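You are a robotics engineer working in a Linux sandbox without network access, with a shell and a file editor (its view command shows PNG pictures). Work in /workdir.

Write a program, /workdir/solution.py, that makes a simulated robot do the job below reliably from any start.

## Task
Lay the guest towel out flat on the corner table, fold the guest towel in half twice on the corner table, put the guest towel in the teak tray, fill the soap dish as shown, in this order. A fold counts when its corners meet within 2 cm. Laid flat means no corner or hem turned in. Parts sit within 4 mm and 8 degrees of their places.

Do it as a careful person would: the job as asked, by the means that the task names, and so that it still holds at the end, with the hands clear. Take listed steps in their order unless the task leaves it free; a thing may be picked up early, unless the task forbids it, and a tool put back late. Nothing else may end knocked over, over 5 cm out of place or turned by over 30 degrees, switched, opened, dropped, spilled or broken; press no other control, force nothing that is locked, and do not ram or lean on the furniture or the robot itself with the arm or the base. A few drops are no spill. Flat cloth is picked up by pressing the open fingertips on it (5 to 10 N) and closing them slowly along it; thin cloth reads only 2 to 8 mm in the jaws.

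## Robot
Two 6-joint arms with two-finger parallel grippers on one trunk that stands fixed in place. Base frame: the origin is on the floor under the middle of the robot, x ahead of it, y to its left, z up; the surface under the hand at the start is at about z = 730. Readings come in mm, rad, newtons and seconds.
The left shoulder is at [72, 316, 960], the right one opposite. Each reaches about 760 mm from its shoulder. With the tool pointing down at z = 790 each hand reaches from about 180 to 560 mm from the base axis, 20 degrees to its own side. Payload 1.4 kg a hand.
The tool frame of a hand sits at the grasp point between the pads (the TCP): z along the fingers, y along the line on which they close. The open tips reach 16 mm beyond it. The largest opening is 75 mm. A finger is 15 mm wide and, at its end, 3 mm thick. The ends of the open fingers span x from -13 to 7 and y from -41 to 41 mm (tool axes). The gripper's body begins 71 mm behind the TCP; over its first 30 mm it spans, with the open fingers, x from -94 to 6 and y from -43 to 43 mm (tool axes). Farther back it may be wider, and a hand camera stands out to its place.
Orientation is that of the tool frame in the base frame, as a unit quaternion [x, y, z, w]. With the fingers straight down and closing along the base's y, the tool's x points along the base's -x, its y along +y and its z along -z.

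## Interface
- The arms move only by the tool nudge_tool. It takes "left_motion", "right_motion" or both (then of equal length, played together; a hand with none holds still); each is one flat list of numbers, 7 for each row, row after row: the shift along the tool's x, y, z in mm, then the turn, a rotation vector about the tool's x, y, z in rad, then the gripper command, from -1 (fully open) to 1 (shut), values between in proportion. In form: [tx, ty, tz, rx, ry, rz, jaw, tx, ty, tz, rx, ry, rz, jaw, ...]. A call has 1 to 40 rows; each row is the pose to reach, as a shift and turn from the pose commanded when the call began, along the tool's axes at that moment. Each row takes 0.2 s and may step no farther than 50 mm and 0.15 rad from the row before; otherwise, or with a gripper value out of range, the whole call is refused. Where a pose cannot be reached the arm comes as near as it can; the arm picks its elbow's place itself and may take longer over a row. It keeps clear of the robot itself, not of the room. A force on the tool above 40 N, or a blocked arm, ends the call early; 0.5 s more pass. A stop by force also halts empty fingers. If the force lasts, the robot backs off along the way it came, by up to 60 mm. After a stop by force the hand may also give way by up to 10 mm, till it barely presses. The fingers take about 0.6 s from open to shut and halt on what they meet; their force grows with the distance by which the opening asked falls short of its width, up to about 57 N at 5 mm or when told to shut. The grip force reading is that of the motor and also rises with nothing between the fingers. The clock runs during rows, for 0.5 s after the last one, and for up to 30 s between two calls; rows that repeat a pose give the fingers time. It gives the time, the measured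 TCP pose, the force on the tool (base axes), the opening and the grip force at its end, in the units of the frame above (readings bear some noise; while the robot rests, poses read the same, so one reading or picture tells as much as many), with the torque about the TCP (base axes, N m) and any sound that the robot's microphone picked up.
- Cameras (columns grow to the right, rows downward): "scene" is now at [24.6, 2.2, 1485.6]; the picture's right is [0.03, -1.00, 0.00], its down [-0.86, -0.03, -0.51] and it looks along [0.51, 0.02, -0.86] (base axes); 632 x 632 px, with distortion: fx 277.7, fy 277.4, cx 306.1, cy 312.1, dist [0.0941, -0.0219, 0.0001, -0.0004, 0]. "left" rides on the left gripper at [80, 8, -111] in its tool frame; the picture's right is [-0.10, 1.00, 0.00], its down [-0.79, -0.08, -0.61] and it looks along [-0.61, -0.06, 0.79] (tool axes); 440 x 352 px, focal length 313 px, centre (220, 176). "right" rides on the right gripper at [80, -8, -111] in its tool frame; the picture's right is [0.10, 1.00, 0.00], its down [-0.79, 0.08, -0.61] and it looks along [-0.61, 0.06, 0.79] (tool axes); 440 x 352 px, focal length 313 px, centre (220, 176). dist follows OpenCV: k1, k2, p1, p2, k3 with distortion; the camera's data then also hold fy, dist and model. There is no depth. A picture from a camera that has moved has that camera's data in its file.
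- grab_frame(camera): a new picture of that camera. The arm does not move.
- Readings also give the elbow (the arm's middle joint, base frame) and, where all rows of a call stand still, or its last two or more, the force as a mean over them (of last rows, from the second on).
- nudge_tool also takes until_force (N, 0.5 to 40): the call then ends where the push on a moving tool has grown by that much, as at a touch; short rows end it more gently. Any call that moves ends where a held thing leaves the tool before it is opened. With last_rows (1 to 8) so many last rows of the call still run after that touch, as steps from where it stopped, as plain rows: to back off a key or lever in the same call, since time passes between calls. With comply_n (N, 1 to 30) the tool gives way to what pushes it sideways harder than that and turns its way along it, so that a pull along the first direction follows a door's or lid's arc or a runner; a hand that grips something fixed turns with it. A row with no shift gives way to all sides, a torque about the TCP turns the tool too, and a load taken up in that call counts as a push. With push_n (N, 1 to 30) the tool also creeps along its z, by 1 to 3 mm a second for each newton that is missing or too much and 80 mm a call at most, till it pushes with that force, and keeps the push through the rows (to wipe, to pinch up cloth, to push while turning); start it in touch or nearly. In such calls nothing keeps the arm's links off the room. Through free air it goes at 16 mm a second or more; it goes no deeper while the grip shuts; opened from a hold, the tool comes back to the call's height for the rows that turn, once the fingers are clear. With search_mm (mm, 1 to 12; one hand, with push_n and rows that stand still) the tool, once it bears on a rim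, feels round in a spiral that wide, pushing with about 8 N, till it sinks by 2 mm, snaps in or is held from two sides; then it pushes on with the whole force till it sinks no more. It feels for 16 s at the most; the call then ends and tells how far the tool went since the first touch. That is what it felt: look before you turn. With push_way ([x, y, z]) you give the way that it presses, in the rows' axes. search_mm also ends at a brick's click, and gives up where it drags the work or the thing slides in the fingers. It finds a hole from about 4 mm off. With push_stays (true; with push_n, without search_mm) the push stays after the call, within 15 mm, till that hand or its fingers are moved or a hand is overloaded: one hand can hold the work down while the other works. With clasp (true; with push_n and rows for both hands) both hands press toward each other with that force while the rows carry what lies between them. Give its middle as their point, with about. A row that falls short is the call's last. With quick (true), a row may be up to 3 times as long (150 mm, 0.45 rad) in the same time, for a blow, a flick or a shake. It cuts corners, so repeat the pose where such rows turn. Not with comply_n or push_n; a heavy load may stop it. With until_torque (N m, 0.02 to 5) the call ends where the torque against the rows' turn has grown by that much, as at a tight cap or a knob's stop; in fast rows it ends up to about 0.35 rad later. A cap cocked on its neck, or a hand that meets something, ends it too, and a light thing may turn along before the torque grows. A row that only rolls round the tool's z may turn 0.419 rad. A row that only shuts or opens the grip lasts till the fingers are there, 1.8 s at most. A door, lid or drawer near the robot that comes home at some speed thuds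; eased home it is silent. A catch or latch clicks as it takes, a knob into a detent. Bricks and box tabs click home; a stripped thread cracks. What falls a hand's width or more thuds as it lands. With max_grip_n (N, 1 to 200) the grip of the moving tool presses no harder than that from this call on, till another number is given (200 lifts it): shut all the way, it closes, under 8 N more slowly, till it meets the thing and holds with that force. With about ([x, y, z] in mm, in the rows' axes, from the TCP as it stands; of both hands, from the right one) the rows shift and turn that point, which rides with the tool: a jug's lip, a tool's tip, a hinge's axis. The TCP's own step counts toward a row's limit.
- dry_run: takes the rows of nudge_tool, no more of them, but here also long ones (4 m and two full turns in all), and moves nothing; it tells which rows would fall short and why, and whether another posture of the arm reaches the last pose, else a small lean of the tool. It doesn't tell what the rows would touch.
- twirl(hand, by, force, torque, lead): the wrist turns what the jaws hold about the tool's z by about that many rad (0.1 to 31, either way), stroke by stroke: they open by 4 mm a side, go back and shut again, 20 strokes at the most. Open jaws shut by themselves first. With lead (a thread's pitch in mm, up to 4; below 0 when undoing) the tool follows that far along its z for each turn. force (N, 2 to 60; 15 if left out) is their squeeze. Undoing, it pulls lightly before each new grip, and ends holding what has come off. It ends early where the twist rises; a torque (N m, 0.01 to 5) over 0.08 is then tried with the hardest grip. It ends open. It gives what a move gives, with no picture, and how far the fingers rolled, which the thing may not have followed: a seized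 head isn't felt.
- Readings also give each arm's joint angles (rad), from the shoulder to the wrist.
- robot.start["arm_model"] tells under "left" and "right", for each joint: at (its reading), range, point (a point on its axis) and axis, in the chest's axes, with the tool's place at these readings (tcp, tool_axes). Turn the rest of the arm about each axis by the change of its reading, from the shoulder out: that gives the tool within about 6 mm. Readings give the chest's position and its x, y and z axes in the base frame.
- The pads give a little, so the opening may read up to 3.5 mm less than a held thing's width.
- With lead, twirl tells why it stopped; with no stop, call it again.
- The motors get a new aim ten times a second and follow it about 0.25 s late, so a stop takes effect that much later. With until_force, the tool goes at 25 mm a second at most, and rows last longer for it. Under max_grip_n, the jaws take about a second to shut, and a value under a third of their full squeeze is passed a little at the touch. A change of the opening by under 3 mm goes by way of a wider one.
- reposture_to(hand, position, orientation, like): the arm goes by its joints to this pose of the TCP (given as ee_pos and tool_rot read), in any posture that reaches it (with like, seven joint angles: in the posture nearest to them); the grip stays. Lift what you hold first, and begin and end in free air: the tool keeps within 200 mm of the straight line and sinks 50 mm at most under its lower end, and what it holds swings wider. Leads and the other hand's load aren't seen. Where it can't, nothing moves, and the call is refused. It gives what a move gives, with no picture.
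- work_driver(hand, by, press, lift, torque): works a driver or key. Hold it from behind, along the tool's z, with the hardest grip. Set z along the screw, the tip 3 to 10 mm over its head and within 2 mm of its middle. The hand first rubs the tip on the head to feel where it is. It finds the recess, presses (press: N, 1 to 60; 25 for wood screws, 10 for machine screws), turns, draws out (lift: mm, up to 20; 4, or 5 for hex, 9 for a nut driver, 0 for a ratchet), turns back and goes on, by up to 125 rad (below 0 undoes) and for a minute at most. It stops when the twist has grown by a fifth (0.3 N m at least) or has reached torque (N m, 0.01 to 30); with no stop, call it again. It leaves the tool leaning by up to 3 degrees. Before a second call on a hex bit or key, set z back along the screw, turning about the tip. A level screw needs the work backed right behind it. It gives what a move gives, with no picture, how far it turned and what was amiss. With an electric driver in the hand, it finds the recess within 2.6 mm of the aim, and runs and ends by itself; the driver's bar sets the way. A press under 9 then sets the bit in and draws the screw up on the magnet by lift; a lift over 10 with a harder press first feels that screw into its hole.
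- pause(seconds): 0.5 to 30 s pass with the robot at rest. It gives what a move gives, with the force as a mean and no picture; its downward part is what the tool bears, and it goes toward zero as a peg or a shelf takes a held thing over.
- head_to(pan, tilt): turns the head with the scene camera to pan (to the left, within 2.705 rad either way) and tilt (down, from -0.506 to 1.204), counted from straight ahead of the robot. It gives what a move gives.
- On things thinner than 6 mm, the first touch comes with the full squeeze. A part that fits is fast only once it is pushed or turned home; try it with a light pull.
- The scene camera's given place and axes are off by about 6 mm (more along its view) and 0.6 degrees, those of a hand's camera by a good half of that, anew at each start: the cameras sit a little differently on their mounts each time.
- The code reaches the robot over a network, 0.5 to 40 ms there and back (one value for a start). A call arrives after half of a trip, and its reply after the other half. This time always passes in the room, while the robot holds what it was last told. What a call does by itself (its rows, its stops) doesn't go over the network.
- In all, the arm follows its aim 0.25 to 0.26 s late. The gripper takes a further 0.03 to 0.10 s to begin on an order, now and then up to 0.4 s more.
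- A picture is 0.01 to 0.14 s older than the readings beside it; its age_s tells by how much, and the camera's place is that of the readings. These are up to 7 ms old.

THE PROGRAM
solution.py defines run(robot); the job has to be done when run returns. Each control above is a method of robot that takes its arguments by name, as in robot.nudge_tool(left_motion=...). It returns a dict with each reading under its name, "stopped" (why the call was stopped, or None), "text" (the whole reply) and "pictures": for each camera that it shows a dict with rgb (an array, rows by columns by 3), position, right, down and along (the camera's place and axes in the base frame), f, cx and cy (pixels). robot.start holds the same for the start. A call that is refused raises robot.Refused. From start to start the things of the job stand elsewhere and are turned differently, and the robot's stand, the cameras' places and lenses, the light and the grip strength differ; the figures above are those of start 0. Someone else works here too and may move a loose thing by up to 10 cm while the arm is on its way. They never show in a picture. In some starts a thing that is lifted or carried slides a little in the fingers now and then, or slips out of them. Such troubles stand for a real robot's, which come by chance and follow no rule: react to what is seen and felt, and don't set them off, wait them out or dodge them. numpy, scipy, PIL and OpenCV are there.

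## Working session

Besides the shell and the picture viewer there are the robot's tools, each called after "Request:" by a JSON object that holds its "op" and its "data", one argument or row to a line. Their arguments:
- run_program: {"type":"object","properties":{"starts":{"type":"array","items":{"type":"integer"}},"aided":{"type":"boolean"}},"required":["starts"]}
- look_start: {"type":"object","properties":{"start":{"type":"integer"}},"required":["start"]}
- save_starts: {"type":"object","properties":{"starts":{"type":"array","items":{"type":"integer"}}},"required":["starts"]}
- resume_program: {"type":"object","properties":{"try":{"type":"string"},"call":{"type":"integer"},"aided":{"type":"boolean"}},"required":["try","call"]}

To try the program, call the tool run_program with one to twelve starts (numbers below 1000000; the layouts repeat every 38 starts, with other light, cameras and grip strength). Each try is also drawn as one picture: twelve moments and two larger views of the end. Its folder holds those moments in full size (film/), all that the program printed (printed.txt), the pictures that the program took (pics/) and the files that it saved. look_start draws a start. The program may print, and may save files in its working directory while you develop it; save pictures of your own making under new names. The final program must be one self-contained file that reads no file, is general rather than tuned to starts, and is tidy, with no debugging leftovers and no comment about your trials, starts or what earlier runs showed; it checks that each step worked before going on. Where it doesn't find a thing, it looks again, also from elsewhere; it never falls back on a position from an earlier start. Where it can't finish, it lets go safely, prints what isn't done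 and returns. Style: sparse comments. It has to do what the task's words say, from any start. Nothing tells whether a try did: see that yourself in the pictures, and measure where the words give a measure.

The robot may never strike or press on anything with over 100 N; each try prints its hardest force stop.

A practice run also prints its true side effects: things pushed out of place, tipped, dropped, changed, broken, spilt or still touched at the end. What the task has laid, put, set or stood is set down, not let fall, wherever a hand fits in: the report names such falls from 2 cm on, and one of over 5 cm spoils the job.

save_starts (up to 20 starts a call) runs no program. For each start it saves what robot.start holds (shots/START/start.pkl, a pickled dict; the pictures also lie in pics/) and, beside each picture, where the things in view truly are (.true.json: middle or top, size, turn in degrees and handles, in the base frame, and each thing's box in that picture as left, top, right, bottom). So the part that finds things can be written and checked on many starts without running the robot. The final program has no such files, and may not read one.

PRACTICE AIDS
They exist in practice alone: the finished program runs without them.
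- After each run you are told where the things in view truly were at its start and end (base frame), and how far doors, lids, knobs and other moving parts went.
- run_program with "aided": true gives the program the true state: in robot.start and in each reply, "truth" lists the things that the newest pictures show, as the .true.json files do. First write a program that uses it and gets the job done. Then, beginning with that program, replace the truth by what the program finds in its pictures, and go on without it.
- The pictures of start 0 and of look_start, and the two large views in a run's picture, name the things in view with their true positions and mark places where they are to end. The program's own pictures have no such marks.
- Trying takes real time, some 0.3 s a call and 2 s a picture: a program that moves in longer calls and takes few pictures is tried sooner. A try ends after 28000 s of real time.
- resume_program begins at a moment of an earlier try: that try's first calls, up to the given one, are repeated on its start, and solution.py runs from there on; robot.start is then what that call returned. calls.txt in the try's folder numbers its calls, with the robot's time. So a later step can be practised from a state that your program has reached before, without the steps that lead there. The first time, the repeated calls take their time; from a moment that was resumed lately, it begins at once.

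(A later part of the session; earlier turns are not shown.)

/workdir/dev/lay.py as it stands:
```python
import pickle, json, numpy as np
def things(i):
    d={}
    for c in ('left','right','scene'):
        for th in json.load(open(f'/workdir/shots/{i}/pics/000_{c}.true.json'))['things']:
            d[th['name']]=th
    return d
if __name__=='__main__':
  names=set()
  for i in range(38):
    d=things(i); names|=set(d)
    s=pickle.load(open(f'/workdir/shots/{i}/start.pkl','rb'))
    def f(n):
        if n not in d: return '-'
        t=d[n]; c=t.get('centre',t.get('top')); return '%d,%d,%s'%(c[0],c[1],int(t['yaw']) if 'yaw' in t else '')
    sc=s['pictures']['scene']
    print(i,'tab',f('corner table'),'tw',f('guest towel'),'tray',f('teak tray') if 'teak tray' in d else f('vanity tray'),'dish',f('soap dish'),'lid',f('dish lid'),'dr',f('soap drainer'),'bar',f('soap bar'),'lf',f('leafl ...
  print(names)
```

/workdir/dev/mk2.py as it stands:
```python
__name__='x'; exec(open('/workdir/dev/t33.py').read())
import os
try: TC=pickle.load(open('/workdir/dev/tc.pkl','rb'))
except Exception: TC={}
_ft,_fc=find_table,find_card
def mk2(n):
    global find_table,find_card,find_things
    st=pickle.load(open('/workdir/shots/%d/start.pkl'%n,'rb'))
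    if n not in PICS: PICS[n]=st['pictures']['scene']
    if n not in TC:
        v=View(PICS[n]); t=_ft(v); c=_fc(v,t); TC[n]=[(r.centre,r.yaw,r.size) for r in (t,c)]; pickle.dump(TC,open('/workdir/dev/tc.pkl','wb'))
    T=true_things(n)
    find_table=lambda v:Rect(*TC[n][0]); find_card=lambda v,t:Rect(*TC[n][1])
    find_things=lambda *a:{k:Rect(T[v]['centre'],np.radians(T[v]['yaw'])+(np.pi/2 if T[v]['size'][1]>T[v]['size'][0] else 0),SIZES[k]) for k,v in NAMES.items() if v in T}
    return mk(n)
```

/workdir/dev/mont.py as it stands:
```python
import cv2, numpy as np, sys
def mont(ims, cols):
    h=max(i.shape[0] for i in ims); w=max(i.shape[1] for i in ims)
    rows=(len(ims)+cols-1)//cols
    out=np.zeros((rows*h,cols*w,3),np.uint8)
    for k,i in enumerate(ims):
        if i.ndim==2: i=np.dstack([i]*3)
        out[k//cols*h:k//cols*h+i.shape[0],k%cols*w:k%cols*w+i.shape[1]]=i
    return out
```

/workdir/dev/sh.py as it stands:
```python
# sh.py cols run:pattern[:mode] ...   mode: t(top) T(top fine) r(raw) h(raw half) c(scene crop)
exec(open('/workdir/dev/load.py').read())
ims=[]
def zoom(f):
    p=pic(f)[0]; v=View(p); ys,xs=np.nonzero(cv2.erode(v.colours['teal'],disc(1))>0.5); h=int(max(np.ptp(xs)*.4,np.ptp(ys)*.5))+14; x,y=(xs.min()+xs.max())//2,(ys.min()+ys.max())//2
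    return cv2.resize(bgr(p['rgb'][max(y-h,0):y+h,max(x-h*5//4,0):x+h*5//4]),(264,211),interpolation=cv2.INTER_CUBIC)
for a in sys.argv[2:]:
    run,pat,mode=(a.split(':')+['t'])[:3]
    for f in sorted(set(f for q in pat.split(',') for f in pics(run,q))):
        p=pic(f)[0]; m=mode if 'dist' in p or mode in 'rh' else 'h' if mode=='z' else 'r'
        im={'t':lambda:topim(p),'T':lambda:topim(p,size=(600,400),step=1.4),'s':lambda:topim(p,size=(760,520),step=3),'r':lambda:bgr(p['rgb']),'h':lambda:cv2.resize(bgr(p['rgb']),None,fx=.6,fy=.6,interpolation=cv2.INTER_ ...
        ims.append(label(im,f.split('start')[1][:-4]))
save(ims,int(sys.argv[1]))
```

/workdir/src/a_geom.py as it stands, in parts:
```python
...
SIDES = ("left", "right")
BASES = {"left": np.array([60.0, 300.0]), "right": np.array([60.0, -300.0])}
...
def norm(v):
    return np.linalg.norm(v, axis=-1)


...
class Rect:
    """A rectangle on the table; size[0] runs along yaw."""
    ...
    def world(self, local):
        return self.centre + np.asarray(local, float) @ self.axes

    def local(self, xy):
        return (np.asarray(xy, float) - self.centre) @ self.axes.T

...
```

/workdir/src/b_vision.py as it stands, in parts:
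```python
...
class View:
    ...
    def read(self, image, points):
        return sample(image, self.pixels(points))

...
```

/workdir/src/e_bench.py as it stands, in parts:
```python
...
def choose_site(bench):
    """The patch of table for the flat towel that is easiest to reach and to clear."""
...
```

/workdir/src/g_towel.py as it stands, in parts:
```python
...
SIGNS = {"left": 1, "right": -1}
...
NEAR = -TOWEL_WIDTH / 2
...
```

```bash
cd /workdir && sed -n 56,110p runs/091_start24/log.txt | cut -c1-200; echo ------; sed -n 122,160p runs/091_start31/log.txt | cut -c1-200
```

```text
45 t100  l n40 [ 515.8 -168.5  806.9] [-119   38  -17] F [ 2 -2  1] g 51.7
46 t101  l n2 [ 515.3 -168.5  778.2] [-119   38  -17] F [-4  6  3] g 51.7
47 pic p019_l
# pinch left [ 535.7 -127.3] seen [-9.8 12.8] fit 0.71 [  60.9   98.7 -119.4   11.9   32.8]
48 t103  l n3 [ 504.6 -158.5  766.3] [-119   38  -12] F [-2  2  0] g 51.7
49 t103  l n1 [ 505.  -157.6  764.1] [-119   37  -12] F [ 4 -7 -2] g 51.7
50 t104  l n1 [ 505.5 -156.7  763.3] [-119   36  -14] F [ 5 -8  0] g 51.7
51 t105  l n4 [ 511.  -159.1  758.6] [-119   32  -18] F [-1  1  7] g 51.5
52 t106  l n2 [ 514.9 -159.1  757.7] [-120   24  -23] F [-6  6  9] g 51.5
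53 t108  l n6 [ 508.4 -158.4  744.3] [-120   21  -25] F [0 0 3] g 0.0
54 t109  l n3 [ 493.  -143.3  764.7] [-120   17  -21] F [ 7 -8 -3] g 0.0
# EMPTY
55 t113  l n15 [ 493.4 -141.7  772.3] [-120   17  -21] F [-2  4 -1] g 52.0
56 t117  l n14 [ 514.8 -168.4  777.6] [-119   38  -17] F [0 1 1] g 52.0
57 pic p020_l
# pinch left [ 535.7 -127.3] seen [-23.5  20.8] fit 0.65 [  65.9   98.7 -119.4   11.9   32.8]
58 t118  l n3 [ 497.4 -151.7  766.6] [-119   38   -9] F [-1  1  0] g 52.0
59 t119  l n1 [ 496.5 -152.1  766.1] [-119   37   -9] F [1 0 1] g 52.0
60 t120  l n1 [ 497.2 -151.7  763. ] [-120   33  -11] F [ 2 -2  1] g 51.9
61 t121  l n4 [ 500.5 -154.1  760. ] [-119   34  -13] F [-1  0  6] g 51.9
62 t122  l n2 [ 503.5 -153.7  758.9] [-119   27  -16] F [ 4 -6  7] g 51.7
63 t124  l n6 [ 497.8 -152.2  744.8] [-120   24  -18] F [ 0 -1  4] g 0.0
64 t125  l n3 [ 482.5 -137.8  767.7] [-120   20  -15] F [ 4 -6 -2] g 0.0
# EMPTY
65 t129  l n15 [ 484.7 -136.7  773. ] [-120   20  -15] F [ 2 -4  0] g 52.4
# gap 29.87
66 t133  l n15 [ 514.5 -170.2  777. ] [-119   38  -17] F [0 0 1] g 52.4
67 pic p021_l
# pinch left [ 535.7 -127.3] seen [-32.5  19.2] fit 0.54 [  70.2   99.2 -119.4   11.9   32.8]
68 t134  l n4 [ 494.2 -152.8  765.1] [-119   33  -11] F [ 1 -2  0] g 52.4
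69 t135  l n1 [ 492.6 -152.6  764.6] [-119   32  -12] F [  7 -10  -1] g 52.4
70 t136  l n1 [ 491.4 -153.3  763. ] [-119   30  -13] F [-5  8  3] g 52.4
71 t137  l n4 [ 495.8 -158.3  759.5] [-118   34  -16] F [0 0 7] g 52.0
72 t138  l n2 [ 498.8 -157.3  759.3] [-119   30  -16] F [ 4 -7  6] g 52.0
73 t139  l n2 [ 500.6 -156.9  757.2] [-119   22  -20] F [-6  8 10] g 52.0
74 t141  l n6 [ 493.9 -156.4  744.8] [-120   20  -22] F [ 1 -2  6] g 0.0
75 t142  l n4 [ 475.5 -138.5  767.4] [-120   14  -18] F [  8 -10  -1] g 0.0
# EMPTY
76 t147  l n16 [ 475.6 -138.5  766.8] [-120   14  -18] F [-5  6 -1] g 52.0
# TROUBLE the fingers do not get hold of the towel
77 t154  l n32 [ 332.1  487.6 1208.9] [34 68 46] F [0 0 0] g 52.0
78 t159  r n22 [ 440.6   73.6 1322.2] [46 62 61] F [-1 -1 -4] g 4.4
79 pic p022_s_hang [[525,114,864],[500,76,1130],[465,92,1254],[491,135,954]] 0.07 1341.0
80 t165  r n27 [ 428.3 -348.2  980.8] [90  4 -1] F [2 1 1] g 4.2
81 t168  r n12 [ 443.6 -277.1  781.2] [89  5  0] F [-1  0  7] g 4.2
82 t170  l n3 [ 332.9  486.5 1209.8] [34 68 46] F [-1  0 -1] g 75.0 r n3 [ 441.1 -277.6  774.9] [90  4 -1] F [1 1 2] g 75.0
83 t175  r n24 [ 391.1 -324.2 1209.8] [-4 88 -7] F [0 1 1] g 75.0
84 pic p023_s [[443,-122,733],[401,-342,766],[426,-324,781],[431,-150,747]] 0.23 802.0
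# outline [ 447.7 -237.6] 12.06 [192.4 231.1] dent 42.26
85 pic p024_s [[443,-122,733],[401,-342,766],[426,-324,781],[431,-150,747]] 0.23 802.0
86 pic p025_s [[443,-122,733],[401,-342,766],[426,-324,781],[431,-150,747]] 0.23 802.0
# outline [ 447.9 -237.5] 12.05 [192.  231.1] dent 42.03
87 pic p026_s [[443,-122,733],[401,-342,766],[426,-324,781],[431,-150,747]] 0.23 802.0
88 t183  l n24 [ 382.2 -185.2  776.9] [-20  28  -8] F [-4  8  2] g 52.0
89 pic p027_l
------
95 pic p025_s [[280,-66,747],[468,-491,733],[277,-650,775],[478,-222,737]] 0.58 777.0
96 t153  l n2 [ 261.2 -131.   763.7] [40 -2 -3] F [-2  4  1] g 3.8
97 t157  l n10 [ 256.9 -129.8  759.4] [40 -3 -4] F [0 2 3] g 51.7
98 t158  l n3 [ 256.7 -128.9  787.1] [40 -4 -4] F [ 3 -4 -1] g 51.7
99 t162  l n21 [ 332.6  484.7 1209.6] [34 74 48] F [-1 -1 -1] g 51.7
100 pic p026_s [[253,-71,739],[468,-491,733],[277,-650,775],[477,-222,737]] 0.6 777.0
101 t170  l n33 [ 433.2 -243.2  785.7] [-168   45  -14] F [0 2 2] g 51.7
102 pic p027_l
# pinch left [ 479.5 -229.5] seen [-8. -7.] fit 0.74 [   9.6   99.4 -168.2   32.5   12.6]
103 t172  l n3 [ 427.7 -246.2  773.5] [-168   34  -17] F [ 3 -7 -1] g 51.7
104 t172  l n1 [ 427.2 -247.6  772.6] [-168   34  -18] F [  5 -10   0] g 51.7
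105 t173  l n1 [ 431.1 -249.3  772.2] [-168   31  -20] F [ 3 -8  2] g 51.7
106 t174  l n3 [ 434.2 -250.6  771. ] [-168   22  -23] F [-2  1  8] g 51.5
107 t176  l n6 [ 430.7 -247.8  762.1] [-168   20  -25] F [0 0 5] g 0.0
108 t177  l n4 [ 415.2 -229.3  783. ] [-169   15  -20] F [ 0  0 -1] g 0.0
# EMPTY
109 t182  l n16 [ 414.6 -231.5  780. ] [-169   15  -20] F [  7 -10  -2] g 52.4
110 t184  l n9 [ 433.5 -246.5  790.4] [-167   45  -14] F [-1  3  3] g 52.4
111 pic p028_l
# pinch left [ 479.5 -229.5] seen [-4.8 -2.5] fit 0.94 [  12.5   92.6 -168.2   32.5   12.6]
112 t185  l n2 [ 426.5 -243.6  775.8] [-168   40  -14] F [-2  3  2] g 52.4
113 t186  l n2 [ 430.4 -246.2  772.3] [-168   34  -18] F [  4 -10   0] g 52.4
114 t187  l n1 [ 430.9 -247.6  772.1] [-168   31  -20] F [ 3 -7  3] g 52.4
115 t188  l n3 [ 433.8 -248.   771. ] [-168   22  -23] F [-2  3  9] g 52.2
116 t190  l n6 [ 429.5 -246.7  762. ] [-168   20  -25] F [ 2 -2  4] g 0.0
117 t191  l n4 [ 414.8 -227.6  784.1] [-169   15  -20] F [ 0  0 -1] g 0.0
# EMPTY
118 t196  l n16 [ 413.5 -229.   778.3] [-169   15  -20] F [-2  2 -2] g 52.4
119 t198  l n9 [ 434.1 -244.5  787.6] [-168   45  -14] F [ 3 -9 -2] g 52.4
120 pic p029_l
# pinch left [ 479.5 -229.5] seen [-5.2  1. ] fit 0.94 [  13.2   93.1 -168.2   32.5   12.6]
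121 t199  l n2 [ 426.2 -242.4  774.5] [-168   39  -14] F [-1  3  2] g 52.4
122 t200  l n2 [ 430.  -244.4  772.1] [-168   34  -18] F [ 2 -5  3] g 52.4
123 t201  l n1 [ 430.  -245.6  770.2] [-168   31  -18] F [-3  8  6] g 52.2
124 t203  l n3 [ 432.4 -245.4  770. ] [-168   25  -20] F [ 1 -2  8] g 52.0
125 t204  l n6 [ 429.9 -241.5  761.4] [-168   23  -21] F [-5  9  5] g 0.0
126 t206  l n4 [ 415.  -224.6  785.1] [-169   18  -17] F [ 2 -4 -2] g 0.0
# EMPTY
127 t210  l n16 [ 413.8 -225.8  778.9] [-169   18  -17] F [ 3 -7 -2] g 52.4
```

```bash
cd /workdir && python3 dev/sh.py 4 091_start24:p018,p019,p020,p021 091_start31:p025,p026,p027,p028
```

```text
Traceback (most recent call last):
  File "/workdir/dev/sh.py", line 13, in <module>
    save(ims,int(sys.argv[1]))
    ~~~~^^^^^^^^^^^^^^^^^^^^^^
  File "<string>", line 10, in save
  File "/workdir/dev/mont.py", line 3, in mont
    h=max(i.shape[0] for i in ims); w=max(i.shape[1] for i in ims)
ValueError: max() iterable argument is empty
```

View /workdir/v/s.png

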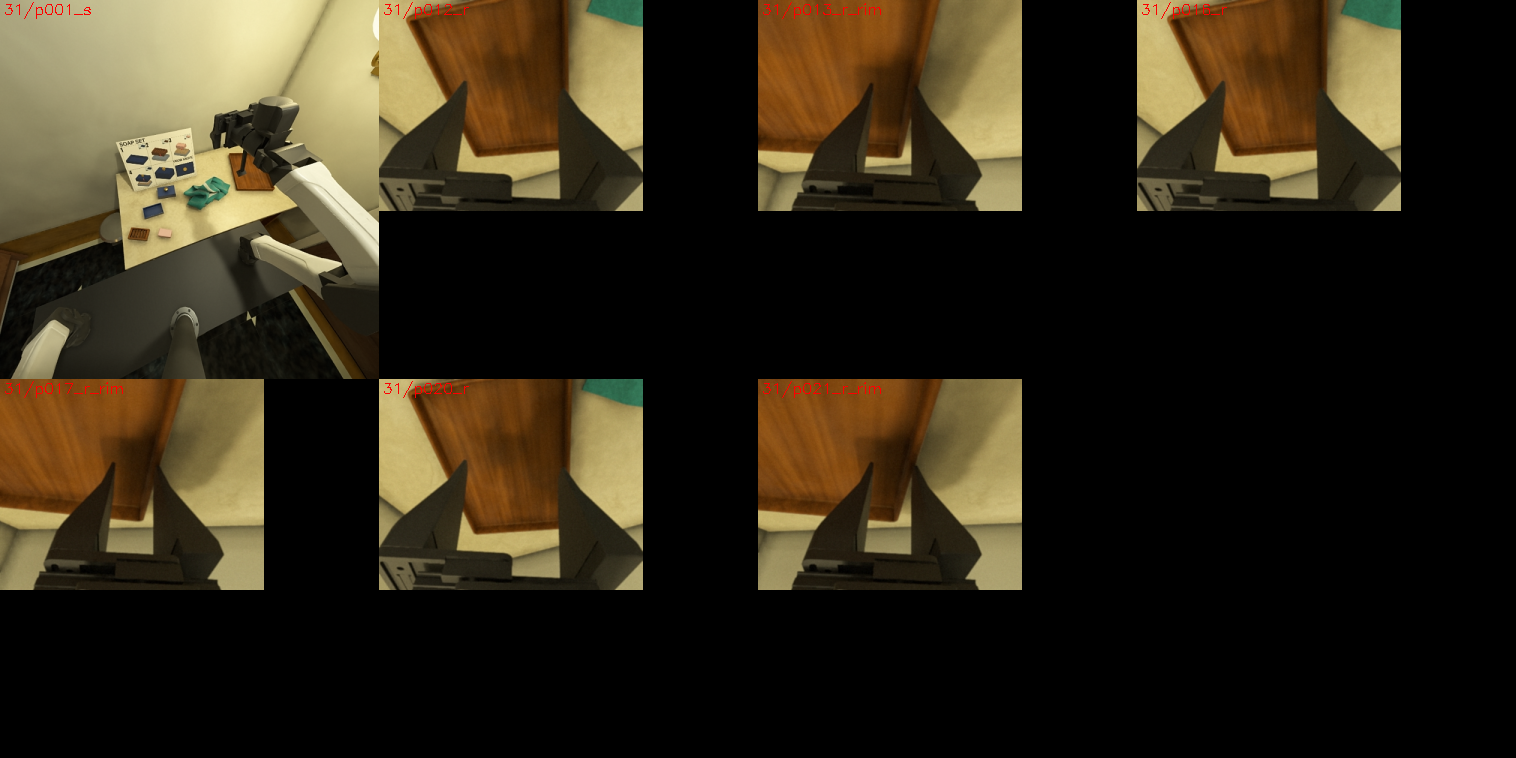

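```bash
cd /workdir && cat src/e_bench.py; cat dev/sh.py; grep -l choose_site dev/*.py; ls shots | wc -l
```

```text
# ---------------------------------------------------------------- the workplace

CLEARANCE = 32.0
RIM_OPENING = 54.0


class Bench:
    """The robot together with what it has seen of the table."""

    def __init__(self, robot):
        self.robot, self.arms = robot, Arms(robot)
        self.table = self.card = self.tray_home = None
        self.things, self.stacked, self.reserved = {}, [], []
        self.mounts = {side: np.zeros(3) for side in SIDES}

    def shoot(self, side):
        hand = self.arms.pose(side)
        return self.robot.grab_frame(camera=side)["pictures"][side], hand, self.arms.as_read(side, hand), self.arms.gap(side)

    def look(self, camera="scene"):
        if camera in SIDES:
            return HandView(*self.shoot(camera), self.mounts[camera])
        return View(self.robot.grab_frame(camera=camera)["pictures"][camera])

    def views(self):
        """Pictures of the table: first as the head stands, then with it turned to either side."""
        pan, tilt = self.robot.start["head pan, tilt"]
        self.arms.park()
        yield self.look()
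        for turn in (0.35, -0.35):
            self.robot.head_to(pan=pan + turn, tilt=tilt)
            view = self.look()
            self.robot.head_to(pan=pan, tilt=tilt)
            yield view

    def find(self, name):
        if name not in self.things:
            raise Trouble(f"the {name} is not in sight")
        return self.things[name]

    def shoot_at(self, side, name, heading):
        length = SIZES[name][0]
        pose = make_pose(self.find(name).centre - 0.38 * length * way(heading), TABLE_Z + 45 + 0.5 * length, heading)
        ahead = bearing(side, pose)
        pose[3] = ahead + np.clip(wrap(heading - ahead), -1.8, 1.8)
        self.arms.travel({side: np.append(pose, OPEN)})
        return self.shoot(side)

    def sight_tray(self, heading):
        """The tray in the right hand's own reckoning."""
        view = HandView(*self.shoot_at("right", "tray", heading), self.mounts["right"])
        place, fit = fit_part(view, "tray", place_of(self.find("tray")), (42, 10, 0.12, 0.02))
        note('tray seen', place[:3] - place_of(self.find("tray"))[:3], fit)  #D
        if fit < 0.25:
            raise Trouble("the tray is not where it was")
        return Rect(place, self.table.yaw + wrap(place[3] - self.table.yaw, np.pi), SIZES["tray"])

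    def calibrate(self, side, name):
        """Learns the camera's mount from the fingers, and the hand's tilt from a thing that stands level."""
        arms = self.arms
        for _ in range(3):
            rect = self.find(name)
            shots = [self.shoot_at(side, name, bearing(side, rect.centre) + turn) for turn in (-0.7, 0, 0.7)]
            self.mounts[side] = find_mount([HandView(*shot, np.zeros(3)) for shot in shots])
            tilts = []
            for shot in shots:
                view = HandView(*shot, self.mounts[side])
                place, fit = fit_part(view, name, place_of(rect), (42, 20, 0.18, 0.08))
                note('calib', side, self.mounts[side], fit, place[:3] - [*rect.centre, TABLE_Z], np.degrees(Rect((0, 0), bearing(side, view.hand), (0, 0)).local(-place[4:])))  #D
                if fit > 0.35:
                    tilts.append(Rect((0, 0), bearing(side, view.hand), (0, 0)).local(-place[4:]))
            if len(tilts) > 1:
                return arms.add_tilt(side, np.median(tilts, 0))
            self.refresh()
        raise Trouble(f"the {name} is not in sight")

    def survey(self):
        for view in self.views():
            self.table = find_table(view)
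            self.card = self.table and find_card(view, self.table)
            if self.card:
                break
        else:
            raise Trouble("the table is not in sight")
        table, card, (depth, length) = self.table, self.card, TABLE_SIZE
        walls = [Rect(table.world((depth / 2 + 200, 0)), table.yaw, (400, 3000)),
                 Rect(table.world((0, -length / 2 - 200)), table.yaw, (3000, 400))]
        self.arms.obstacles += [(wall, 0, 2500) for wall in walls] + [(walls[1].grown(200), 1380, 2500)]
        for up in np.linspace(0, CARD_HEIGHT, 5, endpoint=False):
            slab = Rect(card.world((up * CARD_SLOPE + 60, 0)), card.yaw, (120, CARD_WIDTH + 20))
            self.arms.obstacles.append((slab, TABLE_Z, TABLE_Z + up + CARD_HEIGHT / 5))
        self.arms.swing["right"] = np.clip((table.corners()[:, 1].min() + 560) / 350, -1.1, 0)
        self.refresh()

    def refresh(self):
        """Parks the hands and finds the things anew."""
        self.things = {}
        for view in self.views():
            self.things = max(self.things, find_things(view, self.table, self.card, self.stacked), key=len)
            if len(self.things) + len(self.stacked) == len(COLOURS):
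                break


def choose_site(bench):
    """The patch of table for the flat towel that is easiest to reach and to clear."""
    table, things = bench.table, bench.things

    def cost(site):
        corners = site.corners()
        behind_plate = np.maximum(corners[:, 0] - PLATE_FRONT - 55, np.abs(corners[:, 1]) - PLATE_SIDE - 130)
        margins = [-table.distance(corners).max() - 22, behind_plate.min(), site.gap(bench.card) - 25,
                   site.gap(bench.find("dish")) - CLEARANCE]
        reaches = np.array([norm(corners[0] - BASES["left"]), norm(corners[1] - BASES["right"])])
        gaps = np.array([site.gap(rect) for rect in things.values()])
        return (-0.5 * np.minimum(margins, 0).sum() + (np.maximum(reaches - 500, 0) ** 2).sum() / 8000
                + (gaps < CLEARANCE).sum() + ramp(gaps, 80, CLEARANCE).sum() + reaches.sum() / 1000)

    spots = table.world(product(np.arange(-125, -50, 5), np.arange(-40, 101, 5)))
    return min((Rect(spot, table.yaw, (TOWEL_WIDTH, TOWEL_LENGTH)) for spot in spots), key=cost)


def tray_berth(bench, site):
    """The place nearest to the tray's own that leaves the site free."""
    table, tray = bench.table, bench.find("tray")
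    skew = wrap(table.yaw - tray.yaw, np.pi)
    for share in (0, 0.5, 1):
        for shift in np.arange(0, 400, 5):
            berth = Rect(tray.centre - shift * table.axes[1], tray.yaw + share * skew, tray.size)
            if table.local(berth.corners())[:, 1].min() < 25 - TABLE_SIZE[1] / 2:
                break
            if site.gap(berth) > CLEARANCE + 45:
                return berth
    return berth


def slide_tray(bench, goal):
    """Slides the tray by its left rim."""
    arms = bench.arms

    def miss():
        tray = bench.find("tray")
        return np.append(goal.centre - tray.centre, wrap(goal.yaw - tray.yaw, np.pi))

    def slide():
        tray = bench.sight_tray(bearing("right", bench.find("tray").centre))
        track = [Rect(place, place[2], tray.size) for place in [*tray.centre, tray.yaw] + np.linspace(0, miss(), 3)]
        rims = [rect.world((0, tray.size[1] / 2 - 2)) for rect in track]
        grasp, cost = arms.stance("right", at_height(rims[0], TABLE_Z + SIZES["tray"][2]), tray.yaw + np.array([0, np.pi]), cant=0.25)
        if np.isinf(cost):
            raise Trouble("the tray is out of reach")
        arms.travel({"right": np.append(shifted(grasp, z=40), RIM_OPENING)})
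        arms.settle({"right": shifted(grasp, z=30)}, 2, 2)
        arms.move({"right": shifted(arms.aim["right"], z=-30)}, speed=15, rest=1)
        peek('rim', ['right'])  #D
        arms.grip(["right"], SHUT, speed=14)
        if arms.gap("right") > 1:
            bench.tray_home = bench.tray_home or bench.find("tray")
            arms.move({"right": [make_pose(rim, grasp[2] + 2, grasp[3] + rect.yaw - tray.yaw, grasp[4:])
                                 for rim, rect in zip(rims[1:], track[1:])]}, speed=12, rest=1)
        arms.grip(["right"], RIM_OPENING, rest=1)
        bench.refresh()
        note('tray off', miss())  #D
        if norm(miss()[:2]) > 22 or abs(miss()[2]) > 0.17:
            raise Trouble("the tray did not slide to its place")

    persist(slide, bench.refresh, 4)


# sh.py cols run:pattern[:mode] ...   mode: t(top) T(top fine) r(raw) h(raw half) c(scene crop)
exec(open('/workdir/dev/load.py').read())
ims=[]
def zoom(f):
    p=pic(f)[0]; v=View(p); ys,xs=np.nonzero(cv2.erode(v.colours['teal'],disc(1))>0.5); h=int(max(np.ptp(xs)*.4,np.ptp(ys)*.5))+14; x,y=(xs.min()+xs.max())//2,(ys.min()+ys.max())//2
    return cv2.resize(bgr(p['rgb'][max(y-h,0):y+h,max(x-h*5//4,0):x+h*5//4]),(264,211),interpolation=cv2.INTER_CUBIC)
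for a in sys.argv[2:]:
    run,pat,mode=(a.split(':')+['t'])[:3]
    for f in sorted(set(f for q in pat.split(',') for f in pics(run,q))):
        p=pic(f)[0]; m=mode if 'dist' in p or mode in 'rh' else 'h' if mode=='z' else 'r'
        im={'t':lambda:topim(p),'T':lambda:topim(p,size=(600,400),step=1.4),'s':lambda:topim(p,size=(760,520),step=3),'r':lambda:bgr(p['rgb']),'h':lambda:cv2.resize(bgr(p['rgb']),None,fx=.6,fy=.6,interpolation=cv2.INTER_AREA),'z':lambda:zoom(f),'c':lambda:bgr(p['rgb'][130:430,120:500])}[m]()
        ims.append(label(im,f.split('start')[1][:-4]))
save(ims,int(sys.argv[1]))
dev/t33.py
dev/t34.py
dev/t36.py
dev/t40.py
dev/t_site.py
dev/x1.py
dev/x20.py
dev/x8.py
38
```

```bash
cd /workdir && cat dev/t40.py; cat dev/load.py; cat dev/build.sh; cat src/a_geom.py | head -120
```

```text
exec(open('load.py').read()); exec(open('mk2.py').read())
R={}
for n in range(38):
    b=mk2(n); b.things.setdefault("dish",Rect(b.table.world((-63,390)),0,(107,67))); s=choose_site(b); t=b.table
    k=(int(round(np.degrees(t.yaw)/5)*5), int(round(t.corners()[2:,0].mean()/10)*10))
    R.setdefault(k,[]).append('%d:%d/%d/%d'%(n,s.corners()[2:,0].min(),s.gap(b.card),max(norm(s.corners()[0]-BASES['left']),norm(s.corners()[1]-BASES['right']))))
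for k in sorted(R): print(k,*R[k])
import glob, pickle, time, sys
for _f in sorted(glob.glob('/workdir/src/[a-z]_*.py')): exec(compile(open(_f).read(),_f,'exec'))
from mont import mont
from lay import things as true_things
np.set_printoptions(precision=1,suppress=True,linewidth=170)
NAMES={'tray':'teak tray','dish':'soap dish','lid':'dish lid','drainer':'soap drainer','bar':'soap bar'}
def poly(im,uv,c=(0,0,255),closed=True): cv2.polylines(im,[np.round(np.asarray(uv)*16).astype(np.int32)],closed,c,1,cv2.LINE_AA,4)
def label(im,t): cv2.putText(im,str(t),(3,14),0,0.5,(0,0,255),1); return im
def bgr(a): return np.ascontiguousarray(np.clip(a,0,255)[...,::-1].astype(np.uint8))
def save(ims,c): cv2.imwrite('/workdir/v/s.png',mont(ims,c))
def pic(path):
    p,t,l=pickle.load(open(path,'rb')); p['rgb']=cv2.imdecode(p['rgb'],-1); return p,{x['name']:x for x in t or []},l
def pics(run,pat): return sorted(glob.glob('/workdir/runs/%s/p*%s*.pkl'%(run if '_' in run else run+'_*',pat)))
def topim(p,c=None,size=(760,520),step=2,z=733):
    v=View(p)
    if c is None:
        g=Grid(Rect((480,-100),0,(700,1400)),5); m=v.chart(v.colours['teal'],g,z)>.5; c=g.points[m].mean(0) if m.any() else (450,0)
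    g=Grid(Rect(c,-np.pi/2,size),step); return bgr(v.chart(np.float32(p['rgb']),g,z))[::-1].copy()
def handview(p,l,s='left',mount=np.zeros(3),tilt=(0,0)):
    r=pose_of(s,l[s+'_ee_pos'],Rotation.from_quat(l[s+'_tool_rot']).as_matrix()); o=way(bearing(s,r))
    return HandView(p,r+np.r_[0,0,0,0,o*tilt[0]+across(o)*tilt[1]],r,l[s+'_finger_gap'],np.array(mount))
def f1(a): return '['+' '.join('%.1f'%x for x in a)+']'
def drawpart(im,v,name,place):
    P,_,W=edge_points(name,place,v.eye,12)
    for u in v.pixels(P[W>0.1]): cv2.circle(im,tuple(np.round(u*16).astype(int)),5,(0,0,255),-1,cv2.LINE_AA,4)
    return im
def retilt(v,t):
    h=v.hand+np.r_[0,0,0,0,t]; R=frame(h)@frame(v.hand).T; v.eye=h[:3]+R@(v.eye-h[:3]); v.axes=R@v.axes; v.hand=h
#!/bin/bash
# build.sh [experiment.py|-] [kept.pkl ...]
cd /workdir
x=$1; shift
{ cat src/[a-z]_*.py; [ -n "$x" ] && [ "$x" != - ] && cat dev/$x; [ -n "$1" ] && python3 -c "import sys;print('KEPT=%r'%[open(p,'rb').read() for p in sys.argv[1:]])" "$@"; cat dev/tail.py; } > solution.py
python3 -m py_compile solution.py && echo built
"""Lays out a guest towel, folds it twice, puts it in the tray and fills the soap dish.

Lengths are in mm, angles in rad. A pose is (x, y, z, heading, lean_x, lean_y): the hand
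camera looks along the heading, and the lean is the way the fingers point off the vertical.
"""
import re

import cv2
import numpy as np
from scipy import ndimage
from scipy.optimize import least_squares
from scipy.spatial.transform import Rotation

TABLE_Z = 730.0
TABLE_SIZE = (590.0, 1130.0)
TOWEL_LENGTH, TOWEL_WIDTH = 500.0, 300.0
# A seated part is the box of its colour that shows once it is in the dish.
SIZES = {"tray": (320.0, 220.0, 28.0), "dish": (107.0, 67.0, 17.0), "lid": (107.0, 67.0, 29.0),
         "drainer": (96.0, 56.0, 22.0), "bar": (68.0, 40.0, 21.0),
         "seated lid": (107.0, 67.0, 46.0), "seated drainer": (96.0, 56.0, 10.0), "seated bar": (68.0, 40.0, 10.0)}
COLOURS = {"tray": "wood", "lid": "blue", "dish": "blue", "drainer": "wood", "bar": "pink"}
KNOB_HEIGHT = 45.0
CARD_WIDTH, CARD_HEIGHT, CARD_SLOPE = 420.0, 265.0, 0.362

SIDES = ("left", "right")
BASES = {"left": np.array([60.0, 300.0]), "right": np.array([60.0, -300.0])}
PLATE_FRONT, PLATE_SIDE, PLATE_Z = 168.0, 440.0, 866.0
TIP = 16.0
OPEN, SHUT = 75.0, 0.0
UP = np.array([0.0, 0.0, 1.0])
DOWN = np.diag([-1.0, 1.0, -1.0])


class Trouble(Exception):
    """A step did not work out."""


def persist(work, recover, tries):
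    for left in reversed(range(tries)):
        try:
            return work()
        except Trouble as trouble:  #D
            note('TROUBLE', trouble); print('!', str(trouble)[4:28]); recover()  #D
            if not left: raise  #D
        except Trouble:
            recover()
            if not left:
                raise


# ---------------------------------------------------------------- geometry

def norm(v):
    return np.linalg.norm(v, axis=-1)


def unit(v):
    return v / np.maximum(norm(v), 1e-9)[..., None]


def way(angle):
    return np.stack([np.cos(angle), np.sin(angle)], -1)


def angle_of(v):
    return np.arctan2(v[..., 1], v[..., 0])


def across(v):
    return np.stack([-v[..., 1], v[..., 0]], -1)


def wrap(angle, period=2 * np.pi):
    return (angle + period / 2) % period - period / 2


def at_height(xy, z):
    xy = np.asarray(xy, float)
    return np.concatenate([xy, np.broadcast_to(z, xy.shape[:-1])[..., None]], -1)


def rot(vector):
    return Rotation.from_rotvec(vector).as_matrix()


def rot_z(angle):
    return rot(np.multiply.outer(angle, UP))


def rot_vector(matrix):
    return Rotation.from_matrix(matrix).as_rotvec()


def product(*axes):
    return np.stack(np.meshgrid(*axes, indexing="ij"), -1).reshape(-1, len(axes))


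def climb(score, start, steps, halvings=3):
    """Maximises score by moving one coordinate at a time."""
    best, top = np.array(start, float), score(np.array(start, float))
    for scale in 0.5 ** np.arange(halvings + 1):
        for _ in range(12):
            trials = best + scale * np.vstack([np.diag(steps), -np.diag(steps)])
            values = [score(trial) for trial in trials]
            if max(values) <= top:
                break
            best, top = trials[np.argmax(values)], max(values)
    return best, top


class Rect:
    """A rectangle on the table; size[0] runs along yaw."""

    def __init__(self, centre, yaw, size):
        self.centre, self.yaw = np.array(centre[:2], float), float(yaw)
        self.size = np.array(size[:2], float)
        self.axes = np.array([way(self.yaw), across(way(self.yaw))])

    def world(self, local):
        return self.centre + np.asarray(local, float) @ self.axes
```

```bash
cd /workdir/dev && cat > t43.py <<'E'
exec(open('load.py').read()); exec(open('mk2.py').read())
S={}
for n in range(38):
    b=mk2(n); b.things.setdefault("dish",Rect(b.table.world((-63,390)),0,(107,67))); s=choose_site(b); t=b.table
    S[n]=(s.centre,s.yaw,t.centre)
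    print(n,'site',s.centre.round(),int(np.degrees(s.yaw)),'loc',t.local(s.centre).round(),'upper',[int(norm(s.world((NEAR+250,SIGNS[h]*130))-BASES[h])) for h in SIDES],'tail',[int(norm(s.world((-40,SIGNS[h]*60))-BASES[h])) for h in SIDES],'far',[int(norm(s.world((150,SIGNS[h]*250))-BASES[h])) for h in SIDES])
pickle.dump(S,open('sites.pkl','wb'))
E
time python3 t43.py
```

```text
0 site [433.  41.] 0 loc [-120.  -40.] upper [489, 519] tail [387, 436] far [521, 533]
1 site [430. -39.] 0 loc [-120.  -25.] upper [513, 488] tail [431, 386] far [526, 521]
2 site [ 387. -215.] -2 loc [-115.  -40.] upper [582, 425] tail [538, 286] far [557, 497]
3 site [385.  50.] 0 loc [-120.  -40.] upper [440, 479] tail [342, 407] far [473, 487]
4 site [ 409. -212.] 0 loc [-120.  -10.] upper [589, 450] tail [547, 310] far [564, 524]
5 site [ 421. -117.] 0 loc [-120.   -5.] upper [543, 464] tail [480, 343] far [537, 515]
6 site [476.   0.] 0 loc [-120.  -35.] upper [543, 542] tail [445, 446] far [568, 567]
7 site [420. -20.] 0 loc [-120.   50.] upper [497, 483] tail [412, 388] far [514, 510]
8 site [ 429. -142.] 1 loc [-120.  -30.] upper [559, 472] tail [503, 343] far [547, 531]
9 site [431. -44.] 0 loc [-120.  -40.] upper [517, 487] tail [436, 384] far [528, 521]
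10 site [ 380. -107.] 0 loc [-115.  -40.] upper [505, 422] tail [446, 309] far [500, 469]
11 site [380. -68.] 0 loc [-100.   15.] upper [479, 434] tail [415, 329] far [480, 473]
12 site [ 388. -164.] 0 loc [-120.  -10.] upper [542, 428] tail [496, 297] far [523, 491]
13 site [374. -49.] 0 loc [-110.  -40.] upper [468, 431] tail [398, 333] far [473, 464]
14 site [ 343. -240.] -44 loc [-120.   45.] upper [682, 283] tail [554, 217] far [731, 311]
15 site [ 414. -105.] 0 loc [-120.  -40.] upper [530, 458] tail [466, 341] far [527, 506]
16 site [480.  36.] 0 loc [-120.  -40.] upper [538, 557] tail [431, 469] far [572, 573]
17 site [385.  27.] 0 loc [-120.  -40.] upper [447, 469] tail [355, 391] far [474, 482]
18 site [ 367. -353.] -1 loc [-80. -30.] upper [666, 445] tail [650, 288] far [615, 546]
19 site [ 465. -140.] 0 loc [-120.  -40.] upper [592, 505] tail [526, 378] far [586, 562]
20 site [376. -66.] 0 loc [-110.    5.] upper [478, 428] tail [412, 326] far [480, 466]
21 site [ 350. -167.] 0 loc [-75. -40.] upper [515, 389] tail [477, 260] far [491, 454]
22 site [469.  -9.] 0 loc [-120.  -40.] upper [538, 535] tail [445, 435] far [559, 563]
23 site [435.  45.] 0 loc [-120.  -40.] upper [491, 520] tail [387, 439] far [526, 531]
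24 site [480. -58.] 0 loc [-120.  -40.] upper [568, 530] tail [483, 420] far [581, 568]
25 site [396.  -2.] 0 loc [-120.  -25.] upper [470, 464] tail [382, 379] far [491, 484]
26 site [ 382. -105.] 0 loc [-120.  -40.] upper [505, 425] tail [445, 312] far [499, 472]
27 site [ 383. -101.] -1 loc [-95. -40.] upper [505, 425] tail [442, 314] far [502, 470]
28 site [ 428. -163.] 0 loc [-120.  -40.] upper [571, 470] tail [519, 337] far [555, 533]
29 site [ 427. -155.] 0 loc [-120.  -40.] upper [567, 468] tail [512, 338] far [554, 529]
30 site [ 411. -103.] 0 loc [-120.  -40.] upper [526, 456] tail [462, 340] far [522, 505]
31 site [ 376. -364.] 0 loc [-100.   10.] upper [675, 459] tail [663, 302] far [621, 562]
32 site [ 387. -209.] 0 loc [-120.  -40.] upper [571, 428] tail [533, 288] far [544, 501]
33 site [ 427. -149.] 0 loc [-120.  -40.] upper [565, 467] tail [508, 339] far [553, 526]
34 site [381. -66.] 0 loc [-90.  -5.] upper [479, 435] tail [415, 330] far [480, 474]
35 site [ 414. -258.] 0 loc [-120.  -40.] upper [622, 463] tail [589, 315] far [588, 547]
36 site [378. -82.] 0 loc [-80. -25.] upper [485, 429] tail [425, 320] far [481, 472]
37 site [461. -32.] 0 loc [-120.  -20.] upper [539, 520] tail [452, 416] far [556, 551]
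real	0m15.700s
user	0m15.564s
sys	0m0.240s
```

```bash
cd /workdir && python3 dev/sh.py 4 091_start24:018,029,031,033,035,037,039,041,043,044 091_start31:024,026
```

```text
(no output)
```

View /workdir/v/s.png

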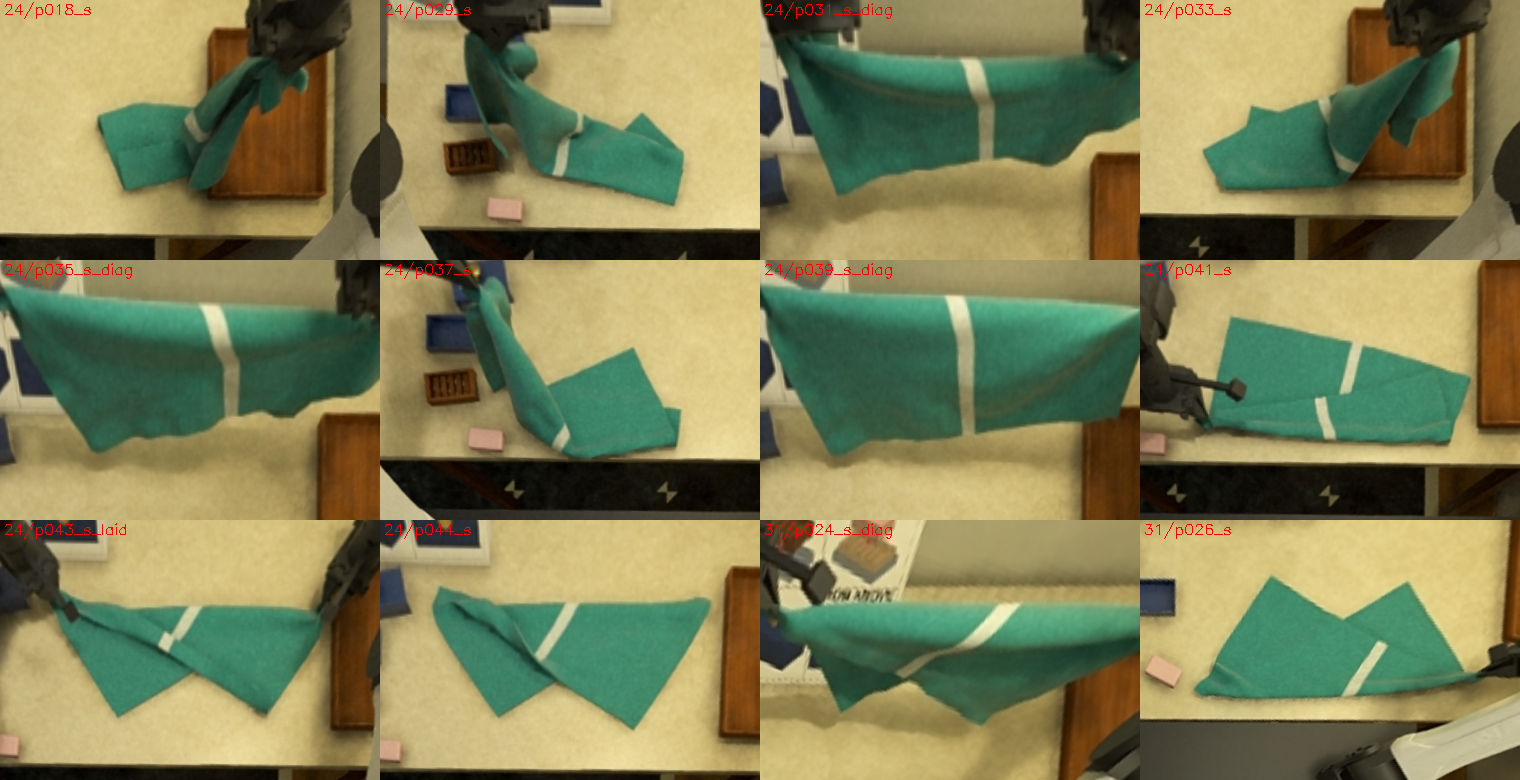

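```bash
cd /workdir && cat dev/t42.py; python3 dev/t42.py 091_start5 091_start13 091_start19 091_start35; cat dev/ed.py
```

```text
import pickle,glob,sys,numpy as np
def get(f):
    p,t,l=pickle.load(open(f,'rb')); t=[x for x in t or [] if x['name']=='guest towel']
    return (np.array(t[0]['own_corners']),np.array(t[0]['centre']),t[0]['lies_open'],np.array(t[0]['corners'])) if t else None
def line(n,K,ax,o):
    L=np.column_stack([(K[:,:2]-K[o[0],:2])@ax.T,K[:,2]-730])[o]; D=np.linalg.norm(L[:,None,:2]-L[:,:2],axis=2)
    return '%s al%s lat%s z%s adj %d max %d'%(n,*[str(v.round().astype(int).tolist()).replace(' ','') for v in (L[1:,0],L[1:,1],L[:,2])],max(D[i,i-1] for i in range(4)),D.max())
for run in sys.argv[1:]:
    fs=sorted(glob.glob('runs/%s/p*_s*.pkl'%run)); S=[(f,get(f)) for f in fs]; S=[s for s in S if s[1]]
    q=[i for i,(f,s) in enumerate(S) if f.endswith(('fold2.pkl','_q.pkl'))]
    if not q: continue
    K,c,_,_=S[q[-1]][1]; out=run[:3]+'/'+run.split('start')[1]
    st=[s for f,s in S[:q[-1]] if np.linalg.norm(s[0][:,None]-s[0],axis=2).max()>470 and s[0][:,2].max()<760]
    if st:
        K1=st[-1][0]; m=np.linalg.norm(K1-K.mean(0),axis=1); fx=np.argsort(m)[:2]; b=fx[K1[fx,2].argmin()]
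        if abs(K1[fx[0],2]-K1[fx[1],2])<2: mv=np.argsort(m)[2:]; b=mv[K1[mv,2].argmin()]^1
        o=[b,3-b,(b+2)%4,b^1]
        u=(K1[o[0]]-K1[o[3]])[:2]; u/=np.linalg.norm(u); v=np.array([-u[1],u[0]]); v*=-np.sign(v[0]); ax=np.array([u,v])
        out+=' s%+d F1 fix%s mov%s | '%(np.sign(u[1]),(ax@(K1[o[1]]-K1[o[0]])[:2]).round().astype(int),(ax@(K1[o[2]]-K1[o[3]])[:2]*[-1,1]).round().astype(int))+line('F2',K,ax,o)
        T=[s for f,s in S[q[-1]:] if f.endswith(('tray.pkl','_t.pkl'))]
        if T:
            sg=np.sign(u[1]); R=np.array([[0,-sg],[sg,0]]); out+=' | '+line('T',T[-1][0],ax@R.T,o)
        print(out)
091/5 s+1 F1 fix[ 6 -6] mov[-10  -2] | F2 al[6,3,-6] lat[-3,-9,-11] z[3,7,14,20] adj 12 max 14 | T al[12,11,7] lat[-3,-6,-7] z[9,12,19,28] adj 12 max 12
091/13 s+1 F1 fix[ 2 -7] mov[-8 -4] | F2 al[1,7,-11] lat[-5,-6,-12] z[3,9,29,43] adj 19 max 19 | T al[7,12,0] lat[23,10,7] z[9,9,15,31] adj 24 max 24
091/19 s+1 F1 fix[ 5 -5] mov[-8 -2] | F2 al[4,10,-6] lat[-4,-3,-7] z[3,8,12,26] adj 16 max 16 | T al[175,187,175] lat[-10,-11,-14] z[9,9,11,25] adj 175 max 187
091/35 s-1 F1 fix[ 1 -5] mov[ -5 -17] | F2 al[2,3,-11] lat[-5,-7,-2] z[3,10,16,24] adj 15 max 15 | T al[-2,2,-10] lat[10,10,14] z[9,17,28,32] adj 17 max 17
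def edit(f,*pairs):
    f='/workdir/src/'+f+'.py'; s=open(f).read()
    for a,b in zip(pairs[::2],pairs[1::2]):
        if isinstance(a,tuple):
            i=s.index(a[0]); j=s.index(a[1],i) if a[1] else len(s); s=s[:i]+b+s[j:]
        else:
            assert a in s,(f,a); s=s.replace(a,b)
    open(f,'w').write(s)
```

```bash
cd /workdir && python3 dev/sh.py 5 091_start5:fold2,tray,held,down,open:z 091_start13:fold2,tray,held,down,open:z 091_start35:fold2,tray,held,down,open:z
```

```text
(no output)
```

View /workdir/v/s.png

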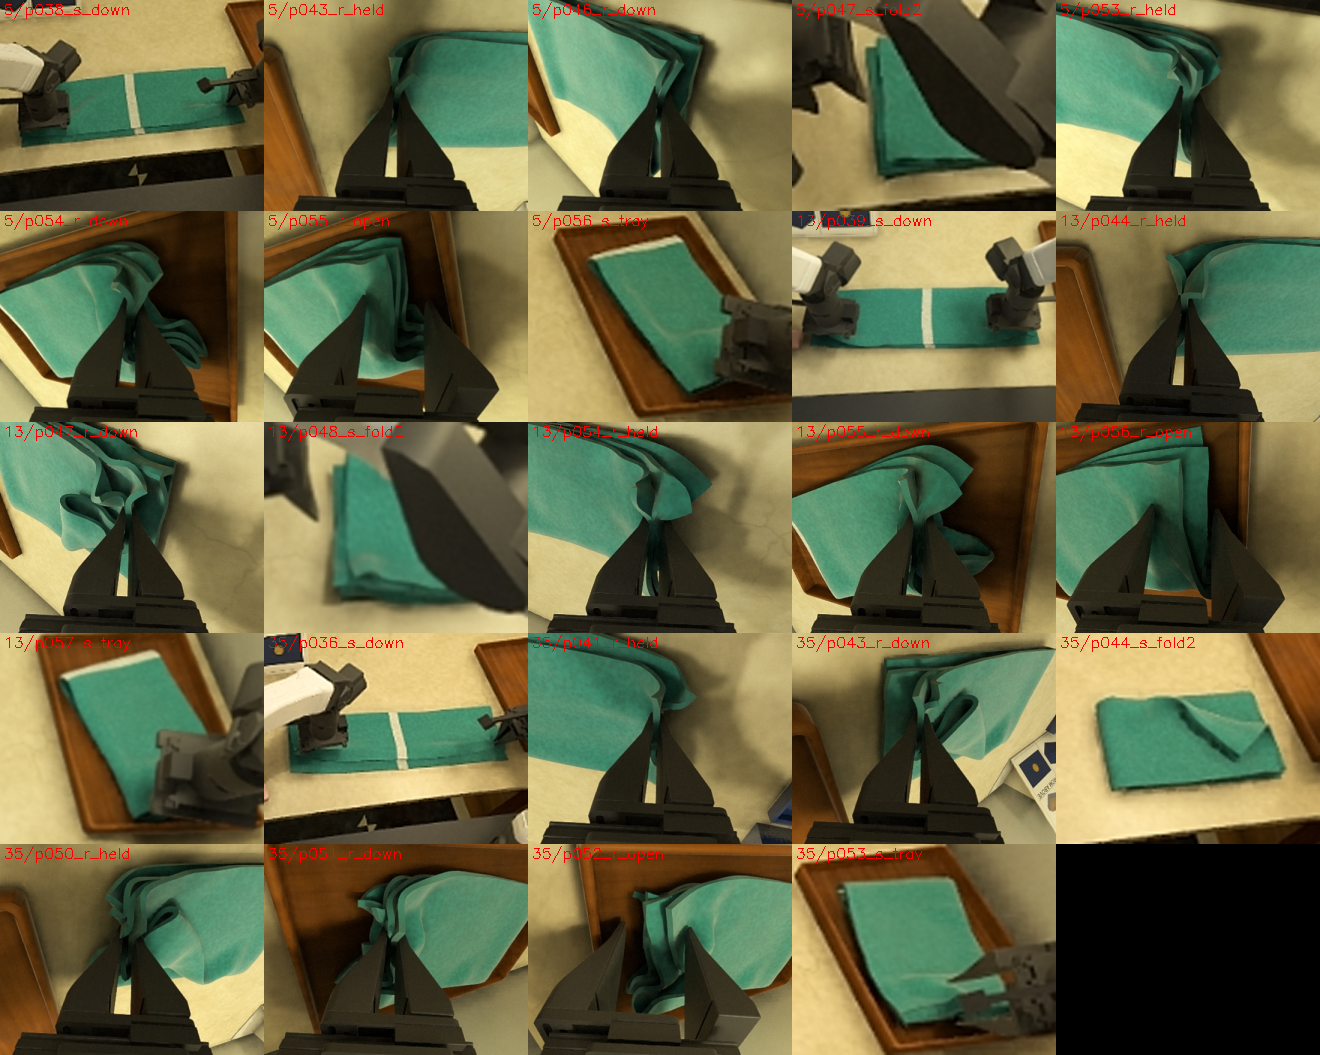

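```bash
cd /workdir && for s in 5 13 19 35; do grep -A14 "# drag" runs/091_start$s/log.txt | grep -v "^[0-9]* t" | cut -c1-110; done; python3 dev/sh.py 6 091_start5:044,045,046,048:z 091_start13:045,046,047,049:z 091_start35:042,043,045:z 091_start19:fold2,r_down:z 090_start2:_r:z
```

```text
# drag 1 226.2 0.7
192 pic p044_s [[277,-73,737],[305,-494,892],[299,-505,881],[272,-79,733]] 0.44 892.0
# end [11.7 18. ] 0.57 [273.4 -71. ]
194 pic p045_r
# target [ 5.2 -8.5] 0.49
198 pic p046_r_down
# K [275. -65. 738.] [283. -69. 755.] [283. -75. 758.] [271. -71. 733.]
201 pic p047_s_fold2 [[272,-57,737],[278,-60,744],[280,-69,750],[269,-63,733]] 0.27 762.0
# drag 1 258.87 0.65
167 pic p045_s [[277,-13,740],[298,-433,896],[289,-458,857],[272,-15,734]] 0.44 896.0
# end [25.3 27.5] 3.58 [270.4  -6.3]
169 pic p046_r
# target [-9.2 -2.5] 0.5
173 pic p047_r_down
# K [277.  -9. 738.] [284. -13. 766.] [294. -37. 782.] [272. -10. 733.]
176 pic p048_s_fold2 [[277,-9,739],[278,-3,759],[283,-22,773],[272,-10,733]] 0.26 773.0
# drag 1 193.77 0.7
142 pic p039_s [[332,-68,739],[362,-483,891],[360,-508,875],[329,-73,733]] 0.45 891.0
# end [21.5 18. ] 1.72 [324.9 -54.5]
144 pic p040_r
# target [-7.5 -4.8] 0.49
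148 pic p041_r_down
# K [332. -61. 739.] [342. -59. 775.] [342. -85. 780.] [328. -65. 733.]
151 pic p042_s_fold2 [[332,-61,738],[331,-55,742],[335,-71,756],[328,-65,733]] 0.27 759.0
# drag -1 0.0 0.7
# end [0. 0.] 0.0 [ 308.2 -499.9]
152 pic p042_r
# target [-12.   14.2] 0.54
154 pic p043_r_down
# K [ 318. -488.  764.] [ 310. -493.  742.] [ 305. -491.  733.] [ 312. -470.  765.]
157 pic p044_s_fold2 [[312,-496,746],[310,-494,740],[305,-492,733],[308,-481,754]] 0.26 775.0
159 pic p045_s [[312,-496,746],[310,-494,740],[305,-492,733],[308,-481,754]] 0.26 775.0
# outline [ 382.1 -376.1] -3.61 [155.  252.7] dent 16.95
```

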